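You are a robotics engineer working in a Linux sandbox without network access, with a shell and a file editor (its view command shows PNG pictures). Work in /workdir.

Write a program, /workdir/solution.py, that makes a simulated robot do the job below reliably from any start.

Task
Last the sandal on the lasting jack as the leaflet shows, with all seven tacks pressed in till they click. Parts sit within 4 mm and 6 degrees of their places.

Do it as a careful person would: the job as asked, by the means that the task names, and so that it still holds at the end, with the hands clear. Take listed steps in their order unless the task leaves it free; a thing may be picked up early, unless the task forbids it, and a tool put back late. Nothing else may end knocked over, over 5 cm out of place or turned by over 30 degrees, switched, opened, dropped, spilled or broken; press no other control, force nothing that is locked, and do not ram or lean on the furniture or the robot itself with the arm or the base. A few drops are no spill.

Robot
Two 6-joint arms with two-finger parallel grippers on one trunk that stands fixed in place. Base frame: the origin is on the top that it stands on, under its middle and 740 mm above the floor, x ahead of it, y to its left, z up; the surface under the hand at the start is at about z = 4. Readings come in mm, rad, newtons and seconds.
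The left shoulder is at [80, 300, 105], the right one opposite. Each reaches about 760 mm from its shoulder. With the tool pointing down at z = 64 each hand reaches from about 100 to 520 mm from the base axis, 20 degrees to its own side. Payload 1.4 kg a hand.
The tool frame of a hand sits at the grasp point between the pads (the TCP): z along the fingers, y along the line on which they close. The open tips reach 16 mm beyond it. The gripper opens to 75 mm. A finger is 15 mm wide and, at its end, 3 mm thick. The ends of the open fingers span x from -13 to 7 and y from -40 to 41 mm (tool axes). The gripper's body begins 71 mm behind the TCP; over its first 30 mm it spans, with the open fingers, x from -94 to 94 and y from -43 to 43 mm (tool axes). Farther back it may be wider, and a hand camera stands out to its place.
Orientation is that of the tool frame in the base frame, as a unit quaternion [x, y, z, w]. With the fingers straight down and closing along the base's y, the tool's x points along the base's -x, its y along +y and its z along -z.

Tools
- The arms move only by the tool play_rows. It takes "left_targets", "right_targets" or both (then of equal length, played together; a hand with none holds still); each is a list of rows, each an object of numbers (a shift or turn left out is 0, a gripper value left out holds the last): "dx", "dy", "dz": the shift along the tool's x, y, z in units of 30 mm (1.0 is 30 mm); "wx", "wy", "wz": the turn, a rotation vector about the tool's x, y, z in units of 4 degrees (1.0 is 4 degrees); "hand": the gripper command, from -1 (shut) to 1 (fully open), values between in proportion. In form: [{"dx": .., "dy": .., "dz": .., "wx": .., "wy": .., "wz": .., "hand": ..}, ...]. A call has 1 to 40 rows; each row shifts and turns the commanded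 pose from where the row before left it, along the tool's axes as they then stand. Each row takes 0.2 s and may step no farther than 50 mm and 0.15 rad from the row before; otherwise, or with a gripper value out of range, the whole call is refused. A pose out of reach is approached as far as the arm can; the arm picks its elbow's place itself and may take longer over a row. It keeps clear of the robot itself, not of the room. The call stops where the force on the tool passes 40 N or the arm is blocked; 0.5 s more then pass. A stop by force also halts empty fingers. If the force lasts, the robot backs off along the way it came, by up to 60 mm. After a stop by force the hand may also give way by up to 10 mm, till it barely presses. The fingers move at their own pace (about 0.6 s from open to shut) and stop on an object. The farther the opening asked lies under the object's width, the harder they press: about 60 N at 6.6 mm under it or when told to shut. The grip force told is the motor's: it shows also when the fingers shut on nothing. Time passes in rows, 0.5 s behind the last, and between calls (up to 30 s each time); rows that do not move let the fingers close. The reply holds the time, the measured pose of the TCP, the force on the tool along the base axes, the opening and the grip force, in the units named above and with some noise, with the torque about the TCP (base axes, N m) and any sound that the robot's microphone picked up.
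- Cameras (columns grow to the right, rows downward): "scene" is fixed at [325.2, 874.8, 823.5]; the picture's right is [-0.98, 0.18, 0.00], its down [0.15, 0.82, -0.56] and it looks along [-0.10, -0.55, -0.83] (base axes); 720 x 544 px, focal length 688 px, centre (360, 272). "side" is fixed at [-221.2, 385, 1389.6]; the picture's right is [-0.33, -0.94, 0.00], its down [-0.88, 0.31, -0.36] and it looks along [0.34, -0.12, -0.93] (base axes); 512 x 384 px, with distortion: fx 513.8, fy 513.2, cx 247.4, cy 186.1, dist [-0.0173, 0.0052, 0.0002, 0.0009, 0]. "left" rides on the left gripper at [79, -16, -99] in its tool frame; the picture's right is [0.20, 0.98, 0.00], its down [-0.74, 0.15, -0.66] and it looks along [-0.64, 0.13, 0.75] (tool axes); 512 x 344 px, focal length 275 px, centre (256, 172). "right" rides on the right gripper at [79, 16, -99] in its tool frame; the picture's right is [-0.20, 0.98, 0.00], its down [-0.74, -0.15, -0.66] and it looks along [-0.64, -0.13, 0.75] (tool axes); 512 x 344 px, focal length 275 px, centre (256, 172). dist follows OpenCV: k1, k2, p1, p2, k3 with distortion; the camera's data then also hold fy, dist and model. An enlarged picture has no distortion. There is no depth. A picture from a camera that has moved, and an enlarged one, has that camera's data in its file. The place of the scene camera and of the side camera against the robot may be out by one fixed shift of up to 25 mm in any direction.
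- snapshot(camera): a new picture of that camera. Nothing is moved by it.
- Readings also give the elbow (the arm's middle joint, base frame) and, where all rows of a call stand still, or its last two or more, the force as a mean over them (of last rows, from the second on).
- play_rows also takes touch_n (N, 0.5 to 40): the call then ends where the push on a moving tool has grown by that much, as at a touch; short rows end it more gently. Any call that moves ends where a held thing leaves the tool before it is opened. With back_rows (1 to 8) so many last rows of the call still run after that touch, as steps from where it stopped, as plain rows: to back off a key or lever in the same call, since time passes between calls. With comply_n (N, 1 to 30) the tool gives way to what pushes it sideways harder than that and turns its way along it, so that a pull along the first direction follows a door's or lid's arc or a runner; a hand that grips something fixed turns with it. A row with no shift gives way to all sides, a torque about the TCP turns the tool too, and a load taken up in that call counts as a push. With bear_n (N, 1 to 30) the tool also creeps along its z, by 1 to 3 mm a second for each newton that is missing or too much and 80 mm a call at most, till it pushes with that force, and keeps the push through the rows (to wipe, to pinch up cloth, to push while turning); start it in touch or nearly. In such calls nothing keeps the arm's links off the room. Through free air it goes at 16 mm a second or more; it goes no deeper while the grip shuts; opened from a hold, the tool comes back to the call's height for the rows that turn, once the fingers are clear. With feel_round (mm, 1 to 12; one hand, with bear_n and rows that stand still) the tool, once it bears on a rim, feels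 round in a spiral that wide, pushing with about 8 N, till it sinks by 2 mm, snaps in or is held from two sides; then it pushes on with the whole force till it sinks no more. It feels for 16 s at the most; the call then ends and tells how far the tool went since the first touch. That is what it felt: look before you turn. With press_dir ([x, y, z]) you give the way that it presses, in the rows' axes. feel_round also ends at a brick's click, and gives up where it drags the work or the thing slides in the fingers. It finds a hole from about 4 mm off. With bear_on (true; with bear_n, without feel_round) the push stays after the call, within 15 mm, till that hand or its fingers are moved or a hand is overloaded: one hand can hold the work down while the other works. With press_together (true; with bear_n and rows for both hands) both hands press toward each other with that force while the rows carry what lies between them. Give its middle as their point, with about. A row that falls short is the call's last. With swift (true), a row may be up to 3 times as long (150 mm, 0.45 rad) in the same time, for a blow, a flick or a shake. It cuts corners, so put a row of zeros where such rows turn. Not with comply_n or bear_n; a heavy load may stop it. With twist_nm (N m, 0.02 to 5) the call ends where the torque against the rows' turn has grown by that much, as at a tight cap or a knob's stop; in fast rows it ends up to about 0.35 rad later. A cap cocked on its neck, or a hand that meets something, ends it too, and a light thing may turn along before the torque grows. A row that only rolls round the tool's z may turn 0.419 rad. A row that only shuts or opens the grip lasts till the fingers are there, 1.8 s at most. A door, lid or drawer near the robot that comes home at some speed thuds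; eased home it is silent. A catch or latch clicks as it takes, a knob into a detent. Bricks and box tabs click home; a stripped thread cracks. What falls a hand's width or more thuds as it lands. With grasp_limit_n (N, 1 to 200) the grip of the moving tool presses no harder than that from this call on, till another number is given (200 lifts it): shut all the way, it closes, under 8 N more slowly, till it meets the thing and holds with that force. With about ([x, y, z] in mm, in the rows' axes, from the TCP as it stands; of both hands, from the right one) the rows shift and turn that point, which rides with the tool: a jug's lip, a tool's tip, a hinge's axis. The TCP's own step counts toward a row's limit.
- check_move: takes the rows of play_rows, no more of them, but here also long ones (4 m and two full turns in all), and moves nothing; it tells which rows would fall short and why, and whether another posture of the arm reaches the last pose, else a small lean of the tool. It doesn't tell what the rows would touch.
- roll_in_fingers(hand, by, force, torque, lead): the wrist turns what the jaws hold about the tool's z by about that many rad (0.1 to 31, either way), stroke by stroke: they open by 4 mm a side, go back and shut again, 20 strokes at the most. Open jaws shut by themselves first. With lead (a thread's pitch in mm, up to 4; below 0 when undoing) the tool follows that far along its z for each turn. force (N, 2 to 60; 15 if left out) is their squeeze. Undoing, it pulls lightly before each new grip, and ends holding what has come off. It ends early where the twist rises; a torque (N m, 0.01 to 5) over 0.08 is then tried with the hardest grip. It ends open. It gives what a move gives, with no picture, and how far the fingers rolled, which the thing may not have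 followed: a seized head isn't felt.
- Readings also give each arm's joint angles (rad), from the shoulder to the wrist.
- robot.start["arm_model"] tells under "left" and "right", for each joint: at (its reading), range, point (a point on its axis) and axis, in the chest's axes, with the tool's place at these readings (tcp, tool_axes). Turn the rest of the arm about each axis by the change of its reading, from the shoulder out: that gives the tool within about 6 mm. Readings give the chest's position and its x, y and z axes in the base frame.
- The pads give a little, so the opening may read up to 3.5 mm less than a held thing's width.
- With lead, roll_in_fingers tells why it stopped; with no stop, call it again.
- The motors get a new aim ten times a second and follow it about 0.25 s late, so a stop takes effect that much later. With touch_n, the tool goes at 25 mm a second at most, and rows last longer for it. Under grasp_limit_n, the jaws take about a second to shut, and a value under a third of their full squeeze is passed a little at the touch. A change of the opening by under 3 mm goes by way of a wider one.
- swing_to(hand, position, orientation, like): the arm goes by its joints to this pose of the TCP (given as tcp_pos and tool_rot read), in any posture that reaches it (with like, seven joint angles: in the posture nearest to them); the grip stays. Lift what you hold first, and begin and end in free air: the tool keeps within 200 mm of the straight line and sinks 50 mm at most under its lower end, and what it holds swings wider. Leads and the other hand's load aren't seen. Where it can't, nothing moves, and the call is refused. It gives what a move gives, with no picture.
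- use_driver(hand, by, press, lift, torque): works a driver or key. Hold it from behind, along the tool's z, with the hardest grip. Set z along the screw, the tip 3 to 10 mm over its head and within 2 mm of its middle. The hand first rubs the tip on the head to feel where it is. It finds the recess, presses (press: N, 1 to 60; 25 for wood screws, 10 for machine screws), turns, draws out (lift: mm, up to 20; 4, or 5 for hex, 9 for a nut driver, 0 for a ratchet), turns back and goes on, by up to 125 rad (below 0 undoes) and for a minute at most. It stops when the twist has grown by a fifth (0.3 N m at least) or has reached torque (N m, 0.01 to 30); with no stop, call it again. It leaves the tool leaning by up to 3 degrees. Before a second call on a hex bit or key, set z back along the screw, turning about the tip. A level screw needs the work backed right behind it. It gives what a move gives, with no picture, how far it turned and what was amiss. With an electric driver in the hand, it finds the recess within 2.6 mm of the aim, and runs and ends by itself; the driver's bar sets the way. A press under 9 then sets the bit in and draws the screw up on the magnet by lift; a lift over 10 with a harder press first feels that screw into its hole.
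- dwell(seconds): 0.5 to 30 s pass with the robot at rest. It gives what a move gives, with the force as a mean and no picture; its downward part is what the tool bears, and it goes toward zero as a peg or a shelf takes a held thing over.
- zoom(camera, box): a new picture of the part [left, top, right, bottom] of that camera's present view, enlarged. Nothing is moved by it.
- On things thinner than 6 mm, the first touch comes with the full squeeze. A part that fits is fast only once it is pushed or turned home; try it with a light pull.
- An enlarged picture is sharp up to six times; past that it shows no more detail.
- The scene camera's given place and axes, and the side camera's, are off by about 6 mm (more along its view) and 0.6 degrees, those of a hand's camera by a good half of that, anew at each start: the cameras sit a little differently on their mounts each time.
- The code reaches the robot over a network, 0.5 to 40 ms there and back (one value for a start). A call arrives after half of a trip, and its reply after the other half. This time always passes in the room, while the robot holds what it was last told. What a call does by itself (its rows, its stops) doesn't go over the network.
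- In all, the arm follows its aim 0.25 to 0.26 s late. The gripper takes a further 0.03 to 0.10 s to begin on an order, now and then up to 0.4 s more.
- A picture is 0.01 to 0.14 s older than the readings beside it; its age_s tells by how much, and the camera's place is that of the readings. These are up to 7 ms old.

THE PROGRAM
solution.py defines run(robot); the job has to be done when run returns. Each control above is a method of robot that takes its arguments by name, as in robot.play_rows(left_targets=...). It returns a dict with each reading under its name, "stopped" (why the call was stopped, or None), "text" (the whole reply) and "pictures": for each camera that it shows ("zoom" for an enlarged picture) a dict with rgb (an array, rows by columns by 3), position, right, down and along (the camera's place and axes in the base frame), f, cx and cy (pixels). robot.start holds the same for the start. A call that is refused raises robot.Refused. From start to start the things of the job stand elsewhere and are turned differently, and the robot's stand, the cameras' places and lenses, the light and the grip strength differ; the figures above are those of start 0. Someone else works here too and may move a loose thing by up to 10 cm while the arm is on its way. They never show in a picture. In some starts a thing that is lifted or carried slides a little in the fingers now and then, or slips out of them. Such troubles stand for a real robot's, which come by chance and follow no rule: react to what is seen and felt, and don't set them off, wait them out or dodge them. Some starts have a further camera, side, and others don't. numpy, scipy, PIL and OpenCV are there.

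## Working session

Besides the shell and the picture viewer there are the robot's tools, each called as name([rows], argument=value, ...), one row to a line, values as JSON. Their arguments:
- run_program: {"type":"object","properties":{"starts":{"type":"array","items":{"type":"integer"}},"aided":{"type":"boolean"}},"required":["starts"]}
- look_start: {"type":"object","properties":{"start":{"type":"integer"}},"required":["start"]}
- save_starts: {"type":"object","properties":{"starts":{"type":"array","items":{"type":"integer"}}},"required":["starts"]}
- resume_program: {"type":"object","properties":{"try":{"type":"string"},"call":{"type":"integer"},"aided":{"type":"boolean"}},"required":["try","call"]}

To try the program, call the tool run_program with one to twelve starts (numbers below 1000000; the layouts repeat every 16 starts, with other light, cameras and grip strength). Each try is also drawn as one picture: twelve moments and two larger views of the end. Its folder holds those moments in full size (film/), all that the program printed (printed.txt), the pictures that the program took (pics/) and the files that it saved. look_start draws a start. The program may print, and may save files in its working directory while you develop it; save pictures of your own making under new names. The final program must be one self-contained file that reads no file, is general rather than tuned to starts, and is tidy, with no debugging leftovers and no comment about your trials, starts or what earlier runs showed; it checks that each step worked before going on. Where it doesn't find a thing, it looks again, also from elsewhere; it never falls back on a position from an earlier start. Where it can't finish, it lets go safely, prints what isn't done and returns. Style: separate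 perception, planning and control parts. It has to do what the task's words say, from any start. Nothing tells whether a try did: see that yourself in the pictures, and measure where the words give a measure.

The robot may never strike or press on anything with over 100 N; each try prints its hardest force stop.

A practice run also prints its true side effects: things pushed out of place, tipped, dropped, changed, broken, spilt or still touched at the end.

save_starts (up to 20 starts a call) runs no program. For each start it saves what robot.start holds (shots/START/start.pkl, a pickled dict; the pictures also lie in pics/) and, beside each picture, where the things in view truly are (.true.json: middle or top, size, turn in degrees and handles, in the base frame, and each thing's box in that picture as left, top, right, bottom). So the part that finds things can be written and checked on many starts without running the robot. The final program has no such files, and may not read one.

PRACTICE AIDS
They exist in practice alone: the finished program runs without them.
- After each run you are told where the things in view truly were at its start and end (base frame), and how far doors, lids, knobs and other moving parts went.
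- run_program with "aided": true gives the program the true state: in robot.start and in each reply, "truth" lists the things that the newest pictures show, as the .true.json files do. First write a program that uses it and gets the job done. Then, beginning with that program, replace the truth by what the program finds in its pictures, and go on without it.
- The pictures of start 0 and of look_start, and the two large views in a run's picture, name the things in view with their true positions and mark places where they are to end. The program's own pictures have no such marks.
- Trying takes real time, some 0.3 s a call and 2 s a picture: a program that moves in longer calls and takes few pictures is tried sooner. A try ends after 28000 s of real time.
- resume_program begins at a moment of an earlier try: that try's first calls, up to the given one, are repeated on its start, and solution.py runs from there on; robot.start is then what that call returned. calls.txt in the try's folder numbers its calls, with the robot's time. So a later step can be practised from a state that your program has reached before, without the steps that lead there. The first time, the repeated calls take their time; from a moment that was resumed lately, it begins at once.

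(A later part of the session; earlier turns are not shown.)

```bash
cd /workdir && ls && wc -l src/*.py && cat t_a.py
```

```text
build.py
cm15.pkl
dev.py
devscene.py
devwrap.py
exp
fitk.py
fitk2.py
lg
m2_fing.pkl
m2_heel.pkl
m2_ins.pkl
m2_last.pkl
m2_toe.pkl
m2_vamp.pkl
m_bench.py
m_fing.py
m_heel.py
m_ins.py
m_jack.py
m_last.pkl
m_last.py
m_last2.py
m_strap.py
m_strap2.py
m_tack.py
m_toe.pkl
m_vamp.pkl
mont.py
ov
pics
runs
seg
sfm.py
shots
solution.py
src
start0
sub.py
sv
t_a.py
t_cal.py
t_dry.py
t_hard.py
t_hind.py
t_ident.py
t_meas.py
t_press.py
t_search.py
t_side.py
t_smoke.py
t_tack.py
truth.py
   184 src/a_geom.py
    96 src/b0_mesh.py
   142 src/b1_parts.py
   154 src/b2_grasps.py
   286 src/c1_calib.py
   207 src/c2_fit.py
   286 src/c3_search.py
   200 src/d1_room.py
   708 src/d2_transfer.py
   323 src/e_arm.py
   141 src/f_look.py
   204 src/g_hands.py
   481 src/h_job.py
  3412 total
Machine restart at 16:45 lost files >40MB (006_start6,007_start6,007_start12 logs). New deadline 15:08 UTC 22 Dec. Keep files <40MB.
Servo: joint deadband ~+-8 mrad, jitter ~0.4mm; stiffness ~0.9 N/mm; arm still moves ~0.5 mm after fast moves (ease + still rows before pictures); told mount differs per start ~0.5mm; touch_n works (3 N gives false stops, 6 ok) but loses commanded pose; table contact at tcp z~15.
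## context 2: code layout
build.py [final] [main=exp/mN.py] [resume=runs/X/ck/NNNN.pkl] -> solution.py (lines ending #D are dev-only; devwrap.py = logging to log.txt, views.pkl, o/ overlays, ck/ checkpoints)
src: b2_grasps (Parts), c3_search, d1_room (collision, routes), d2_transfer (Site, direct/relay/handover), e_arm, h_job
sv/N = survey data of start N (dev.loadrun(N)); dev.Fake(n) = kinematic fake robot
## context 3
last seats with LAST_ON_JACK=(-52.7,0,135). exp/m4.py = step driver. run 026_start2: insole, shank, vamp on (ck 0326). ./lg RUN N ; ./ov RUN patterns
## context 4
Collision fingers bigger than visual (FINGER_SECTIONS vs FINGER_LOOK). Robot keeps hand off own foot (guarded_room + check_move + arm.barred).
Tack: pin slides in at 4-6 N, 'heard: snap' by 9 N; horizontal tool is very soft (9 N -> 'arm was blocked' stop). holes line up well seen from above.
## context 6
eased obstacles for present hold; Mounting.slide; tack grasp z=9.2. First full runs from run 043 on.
from devscene import *
job,V=loadrun('049_start36','0256'); s=job.scene; t=s.thing(SHANK_PART)
w=plan_pick(s,t,goal_site(s,t,PLACES[SHANK_PART])); print(w and (w.arm.name,w.cost,w.grasp.cost))
job,V=loadrun('049_start32','0128'); s=job.scene; t=s.thing(LAST)
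g=goal_site(s,t,pose()); d=plan_direct(s.arms,pick_site(s,t),g); print(d and (d[0],d[1].arm.name,d[2].way[:,:3,2],d[1].arm.margin(d[1].arm.kin.inverse(d[2].way@d[2].grasp.pose))))
job,V=loadrun('049_start44','0738'); s=job.scene
for t in s.loose(TACK):
    g=goal_site(s,t,tack_place((34,16))); H=pick_site(s,t).all(s.arms); print(t.middle,len(H))
    for drop in (0,2,4,6,9):
        r=plan_relay(s,t,thinned(H),thinned(g.all(s.arms)),drop); print(drop,r and (round(r[0],1),r[1].grasp.width,(t.pose@r[1].grasp.pose)[:3,2],tip_height(r[2].way[-1]@r[1].grasp.pose,12)))
job,V=loadrun('049_start33','0060'); s=job.scene; t=s.thing(SHANK_PART); holds=thinned(pick_site(s,t).all(s.arms)); r=plan_relay(s,t,holds,None); print(t.middle,r and (r[0],r[2].way[-1][:3,3]))
```

```bash
cd /workdir && cat src/b1_parts.py && grep -n SOCKET_LEVEL src/*.py
```

```text
# ======================================================================
# What the parts, the bench and the hands look like
#
# The last's frame has its origin at the heel end of the sole, x toward the toe and z out of the sole.
# The parts that go on it share these axes; the bench is given in the jack's frame.
# ======================================================================

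LAST_SECTIONS = np.array([      # x, depth, half widths at the shares of the depth in LAST_LEVELS
    [0.6, 53.0, 7.1, 6.8, 6.3, 5.3, 4.6, 4.2, 3.8], [9.2, 66.8, 18.3, 17.7, 16.4, 13.6, 11.6, 10.5, 9.8],
    [22, 73.8, 23.9, 23.4, 21.8, 17.6, 14.6, 12.6, 11.3], [46, 73.8, 25.5, 25.4, 23.9, 18.9, 15.1, 12.6, 11.4],
    [85, 73.8, 25.8, 25.7, 24.2, 19.5, 15.3, 12.6, 11.4], [101, 65.2, 27.2, 27.1, 25.4, 21.1, 16.5, 13.0, 11.4],
    [116, 53.0, 31.1, 31.0, 29.5, 24.9, 19.1, 14.3, 11.9], [131, 43.0, 35.4, 35.3, 34.2, 28.7, 22.0, 15.3, 12.3],
    [146, 36.1, 37.6, 37.5, 36.5, 30.6, 22.9, 15.2, 11.7], [161, 31.1, 38.0, 37.9, 36.9, 30.8, 22.3, 15.0, 10.3],
    [181, 26.0, 36.6, 36.5, 35.1, 29.5, 20.7, 14.8, 7.4], [201, 21.5, 32.5, 32.4, 30.1, 25.7, 19.0, 14.4, 4.0],
    [213.4, 18.2, 27.6, 27.5, 25.3, 22.2, 17.8, 13.7, 1.8], [221, 14.2, 23.0, 22.9, 21.0, 19.0, 15.9, 12.2, 0.6],
    [225.8, 12.1, 17.2, 17.1, 15.7, 14.3, 12.3, 9.4, 0.2]])
LAST_LEVELS = np.array([0, 0.2, 0.45, 0.68, 0.85, 0.96, 1])
INSOLE_OUTLINE = [(0, 5.1), (3, 11.4), (10.8, 19.4), (21.4, 23.7), (46, 25.8), (86, 26.1), (101, 27.6), (116, 31.5),
                  (131, 35.9), (146, 38.0), (161, 38.3), (181, 36.9), (201, 32.9), (214.3, 27.4), (222, 22.2), (226, 16.3)]
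HOLES = {"vamp strap": [(140, -27), (140, 27)], "toe band": [(185, -24), (185, 24)],
         "heel piece": [(34, -16), (34, 16), (210, 0)]}
PINS = (64, 108)
INSOLE, SHEET, SHANK = 2.4, 1.8, 1.5        # thicknesses
TAB_TOP = INSOLE + SHEET
TACK_PIN, TACK_HEAD = 14.0, 12.0
LAST_ON_JACK = pose([-52.7, 0, 135])
LAST_WEIGHT, LAST_BALANCE = 4.0, (97, 0, -25)       # N, and where it acts
LAST_ON_STAND = pose([-206.1, 145.3, 88])
MIRROR = np.diag([1.0, -1, 1, 1])


def hole_rims(places, z, radius, normal=Z):
    return joined([drawn(circle(x, y, z + 0.05 * normal[2], radius, 12), normal) for x, y in places])


def last_shape():
    halves = [np.c_[np.full(7, row[0]), row[2:], -row[1] * LAST_LEVELS] for row in LAST_SECTIONS]
    body = loft([np.r_[half, half[::-1] * [1, -1, 1]] for half in halves])
    pins = [turned(x, 0, [(0, 1.65), (5.4, 1.65), (8.8, 0.5)], 8) for x in PINS]
    return joined([body, hole_rims(sum(HOLES.values(), []), 0, 1.6), hole_rims([(33.2, 0), (72.2, 0)], -73.8, 6.3, -Z)] + pins)


def insole_shape():
    holes = sum(HOLES.values(), []) + [(x, 0) for x in PINS]
    sheet = loft([[(x, w, 0), (x, -w, 0), (x, -w, -INSOLE), (x, w, -INSOLE)] for x, w in INSOLE_OUTLINE])
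    return sheet + hole_rims(holes, 0, 2.1) + hole_rims(holes, -INSOLE, 2.1, -Z)


def shank_shape():
    holes = [(-22, 0), (22, 0)]
    return joined([box([-32, 32], [-8, 8], [-SHANK, 0]), box([-13.8, 13.8], [-1.6, 1.6], [0, 0.7]),
                   hole_rims(holes, 0, 2.55), hole_rims(holes, -SHANK, 2.55, -Z)])


def strap_rims(half_width, heel_side, toe_side):
    """The outer lines of a strap's two rims, from one tab's end round to the other's."""
    halves = [np.c_[np.full(len(side), x), side] for x, side in ((-half_width, heel_side), (half_width, toe_side))]
    return np.array([np.r_[half, half[::-1] * [1, -1, 1]] for half in halves])


def strap_shape(rims, hole):
    inner = [np.c_[rim[:, 0], offset_line(rim[:, 1:], -SHEET)] for rim in rims]
    holes = [(0, -hole), (0, hole)]
    band = loft(np.stack([rims[0], rims[1], inner[1], inner[0]], 1))
    return band + hole_rims(holes, 0, 2.55) + hole_rims(holes, -SHEET, 2.55, -Z)


VAMP_RIMS = strap_rims(
    12, [(18, 0), (42.4, 0), (42.4, -12.8), (39.7, -26.9), (30.3, -41.8), (22.6, -48.3), (12.3, -53.9)],
    [(18, 0), (42.4, 0), (42.4, -10.4), (39.7, -21.8), (30.2, -33.6), (22.5, -38.6), (12.3, -42.9)])
BAND_RIMS = strap_rims(
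    11, [(15.1, 0), (41.8, 0), (41.5, -10.4), (39.0, -19.0), (29.6, -28.9), (22.6, -32.9), (12.2, -36.3)],
    [(15.1, 0), (38.0, 0), (37.6, -9.8), (35.4, -17.0), (26.8, -25.4), (20.6, -28.3), (12.4, -31.0)])


def heel_shape():
    halves = ([(14, 29.3), (-12.6, 28.2), (-26.4, 22.2), (-34.7, 13.8), (-38, 5.6)],
              [(14, 7.7), (-9, 7.7), (-14.8, 5.7), (-17.7, 3.9), (-18.6, 1.6)])
    outer, inner = [np.r_[half, np.array(half)[::-1] * [1, -1]] for half in halves]
    wall = offset_line(outer, 2.0)
    corners = [(wall, -SHEET), (wall, -28.7), (outer, -28.7), (outer, 0), (inner, 0), (inner, -SHEET)]
    holes = [(0, -16), (0, 16)]
    body = loft(np.stack([np.c_[line, np.full(len(line), z)] for line, z in corners], 1))
    return body + hole_rims(holes, 0, 2.45) + hole_rims(holes, -SHEET, 2.45, -Z)


def tack_shape():
    head = turned(0, 0, [(0, 5.95), (0.85, 6.05), (3, 5.6), (6, 5.4), (9, 5.5), (11.1, 6.05), (11.7, 5.85), (12, 5.3)])
    return head + turned(0, 0, [(-TACK_PIN, 0.15), (-9.7, 1.4), (0, 1.4)], 8)


def posts(x, y, z):
    """The two posts and the toe rest that carry the last, standing on the level z."""
    pair = [turned(x + dx, y, [(z, 4.6), (z + top - 2.6, 4.6), (z + top, 3)], 12) for dx, top in ((-19.5, 36), (19.5, 21.8))]
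    return joined(pair + [box([x + 60.8, x + 71], [y - 10.7, y + 10.7], [z, z + 26.4])])


JACK = joined([box([-64.3, 64.3], [-49.8, 39.1], [0, 8.2]), box([-36.3, 72.2], [-13.6, 13.6], [52.4, 60.2]),
               turned(0, 0, [(8.2, 27), (16, 17.3), (52.4, 14.2)]), posts(0, 0, 60.2),
               drawn([(-45, -47.7, 8.5), (45.5, -47.7, 8.5), (45.5, -31.1, 8.5), (-45, -31.1, 8.5)])])
STAND = box([-204, -80], [115, 175], [0, 14]) + posts(-155.8, 145.3, 14)
RACKS = [([-196, -130], [-65, 65], [0, 18]),                                            # tack block
         ([91, 99], [205, 234], [0, 14]), ([99, 145], [215, 224], [0, 14]), ([145, 153], [205, 234], [0, 14]),
         ([234, 270.5], [-34, 34], [0, 36]), ([300.5, 333], [-34, 34], [0, 28]),         # strap racks
         ([81, 90], [108, 168], [0, 14]), ([90, 270], [130, 146], [0, 14])]              # insole rack
BENCH = joined([JACK, STAND] + [box(*rack) for rack in RACKS])
NEXT_KIT = box([378, 440], [-85, 460], [0, 10]) + box([398, 460], [-85, 460], [10, 46])
NEIGHBOURS = [([450, 800], [-85, 460], [40, 70]), ([430, 800], [280, 300], [0, 300]), ([-700, 700], [470, 480], [0, 600])]
LEAFLET = box([-154, 267], [0, 200], [-20, 312]).moved(pose([0, 275, 0], rot(X * -30.8 * DEG)))
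NEXT_TABLES = joined([box([-480, -333], [y, y + 150], [-1, 0]) for y in range(-330, 400, 150)] + [box([380, 460], [-85, 400], [0, 40])])
WORK_AREA = np.array([[-400, -290], [385, 330]])

FINGER_LOOK = np.array([        # z, the rear and front x, the inner y, the outer y at the rear and at the front
    [14.1, -1.9, 5.0, 0, 0.5, 0.5], [12.65, -5.6, 6.8, 0, 1.1, 2.3], [5.05, -12.2, 7.2, 0, 2.0, 3.4],
    [-2.0, -17.9, 7.3, 0, 3.6, 4.55], [-12.45, -25.9, 7.5, 0, 5.7, 6.15], [-22, -34.0, 7.7, 0.5, 9.3, 9.6],
    [-37, -46.8, 8.0, 1.3, 16.2, 15.5], [-47, -59.3, 8.0, 2.0, 20.6, 19.7], [-54, -84, 8.0, 2.5, 24.0, 23.7],
    [-63, -86, 8.0, 2.5, 27.0, 27.0], [-76, -86, 8.0, 2.5, 28.0, 28.0]])
FINGER_SECTIONS = np.array([    # the room that a finger takes: z, the rear and front x, the inner and outer y
    [16, -7, 6, 0, 2.2], [13.5, -9, 7.3, 0, 2.8], [5, -14.5, 7.4, 0, 3.6], [-2, -20, 7.4, 0, 4.6], [-12.5, -28, 7.5, 0, 6.2],
    [-22, -36, 7.7, 0.5, 9.6], [-37, -49, 8, 1.3, 16], [-45, -61, 8, 2, 20], [-52, -90, 8, 2.5, 24], [-63, -93, 8, 2.5, 27],
    [-76, -93, 8, 2.5, 28]])
FINGER_CORNERS = np.array([(x, y, z) for z, rear, front, inner, outer in FINGER_SECTIONS
                           for x in (rear, front) for y in (inner, outer)])
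FINGERTIP, OPEN = 16.0, 75.0


@functools.lru_cache(64)
def fingers(opening, swell=0.0):
    """Both fingers in the tool frame, if wanted a little larger than life."""
    one = loft([[(rear - swell, inner, z + swell), (front + swell, inner, z + swell),
                 (front + swell, at_front + swell, z + swell), (rear - swell, at_rear + swell, z + swell)]
                for z, rear, front, inner, at_rear, at_front in FINGER_LOOK]).moved(pose(Y * opening / 2))
    return one + one.moved(MIRROR)


@functools.lru_cache(64)
def hand_shape(opening, whole):
    """What of a hand hides things from its own camera, or all of it."""
    front = [fingers(opening, 0.6), box([-94, 12], [-50, 50], [-100, -60])]
    return joined(front + whole * [turned(-44, 0, [(-200, 38), (-100, 38)], 8), box([68, 102], [-32, 32], [-122, -88])])
src/d2_transfer.py:413:        heights, rolls, pivot = {LAST: ((58, 41, 17, 0), (10, 6, 2, 0), pose(-SOCKET_LEVEL * Z)),
```

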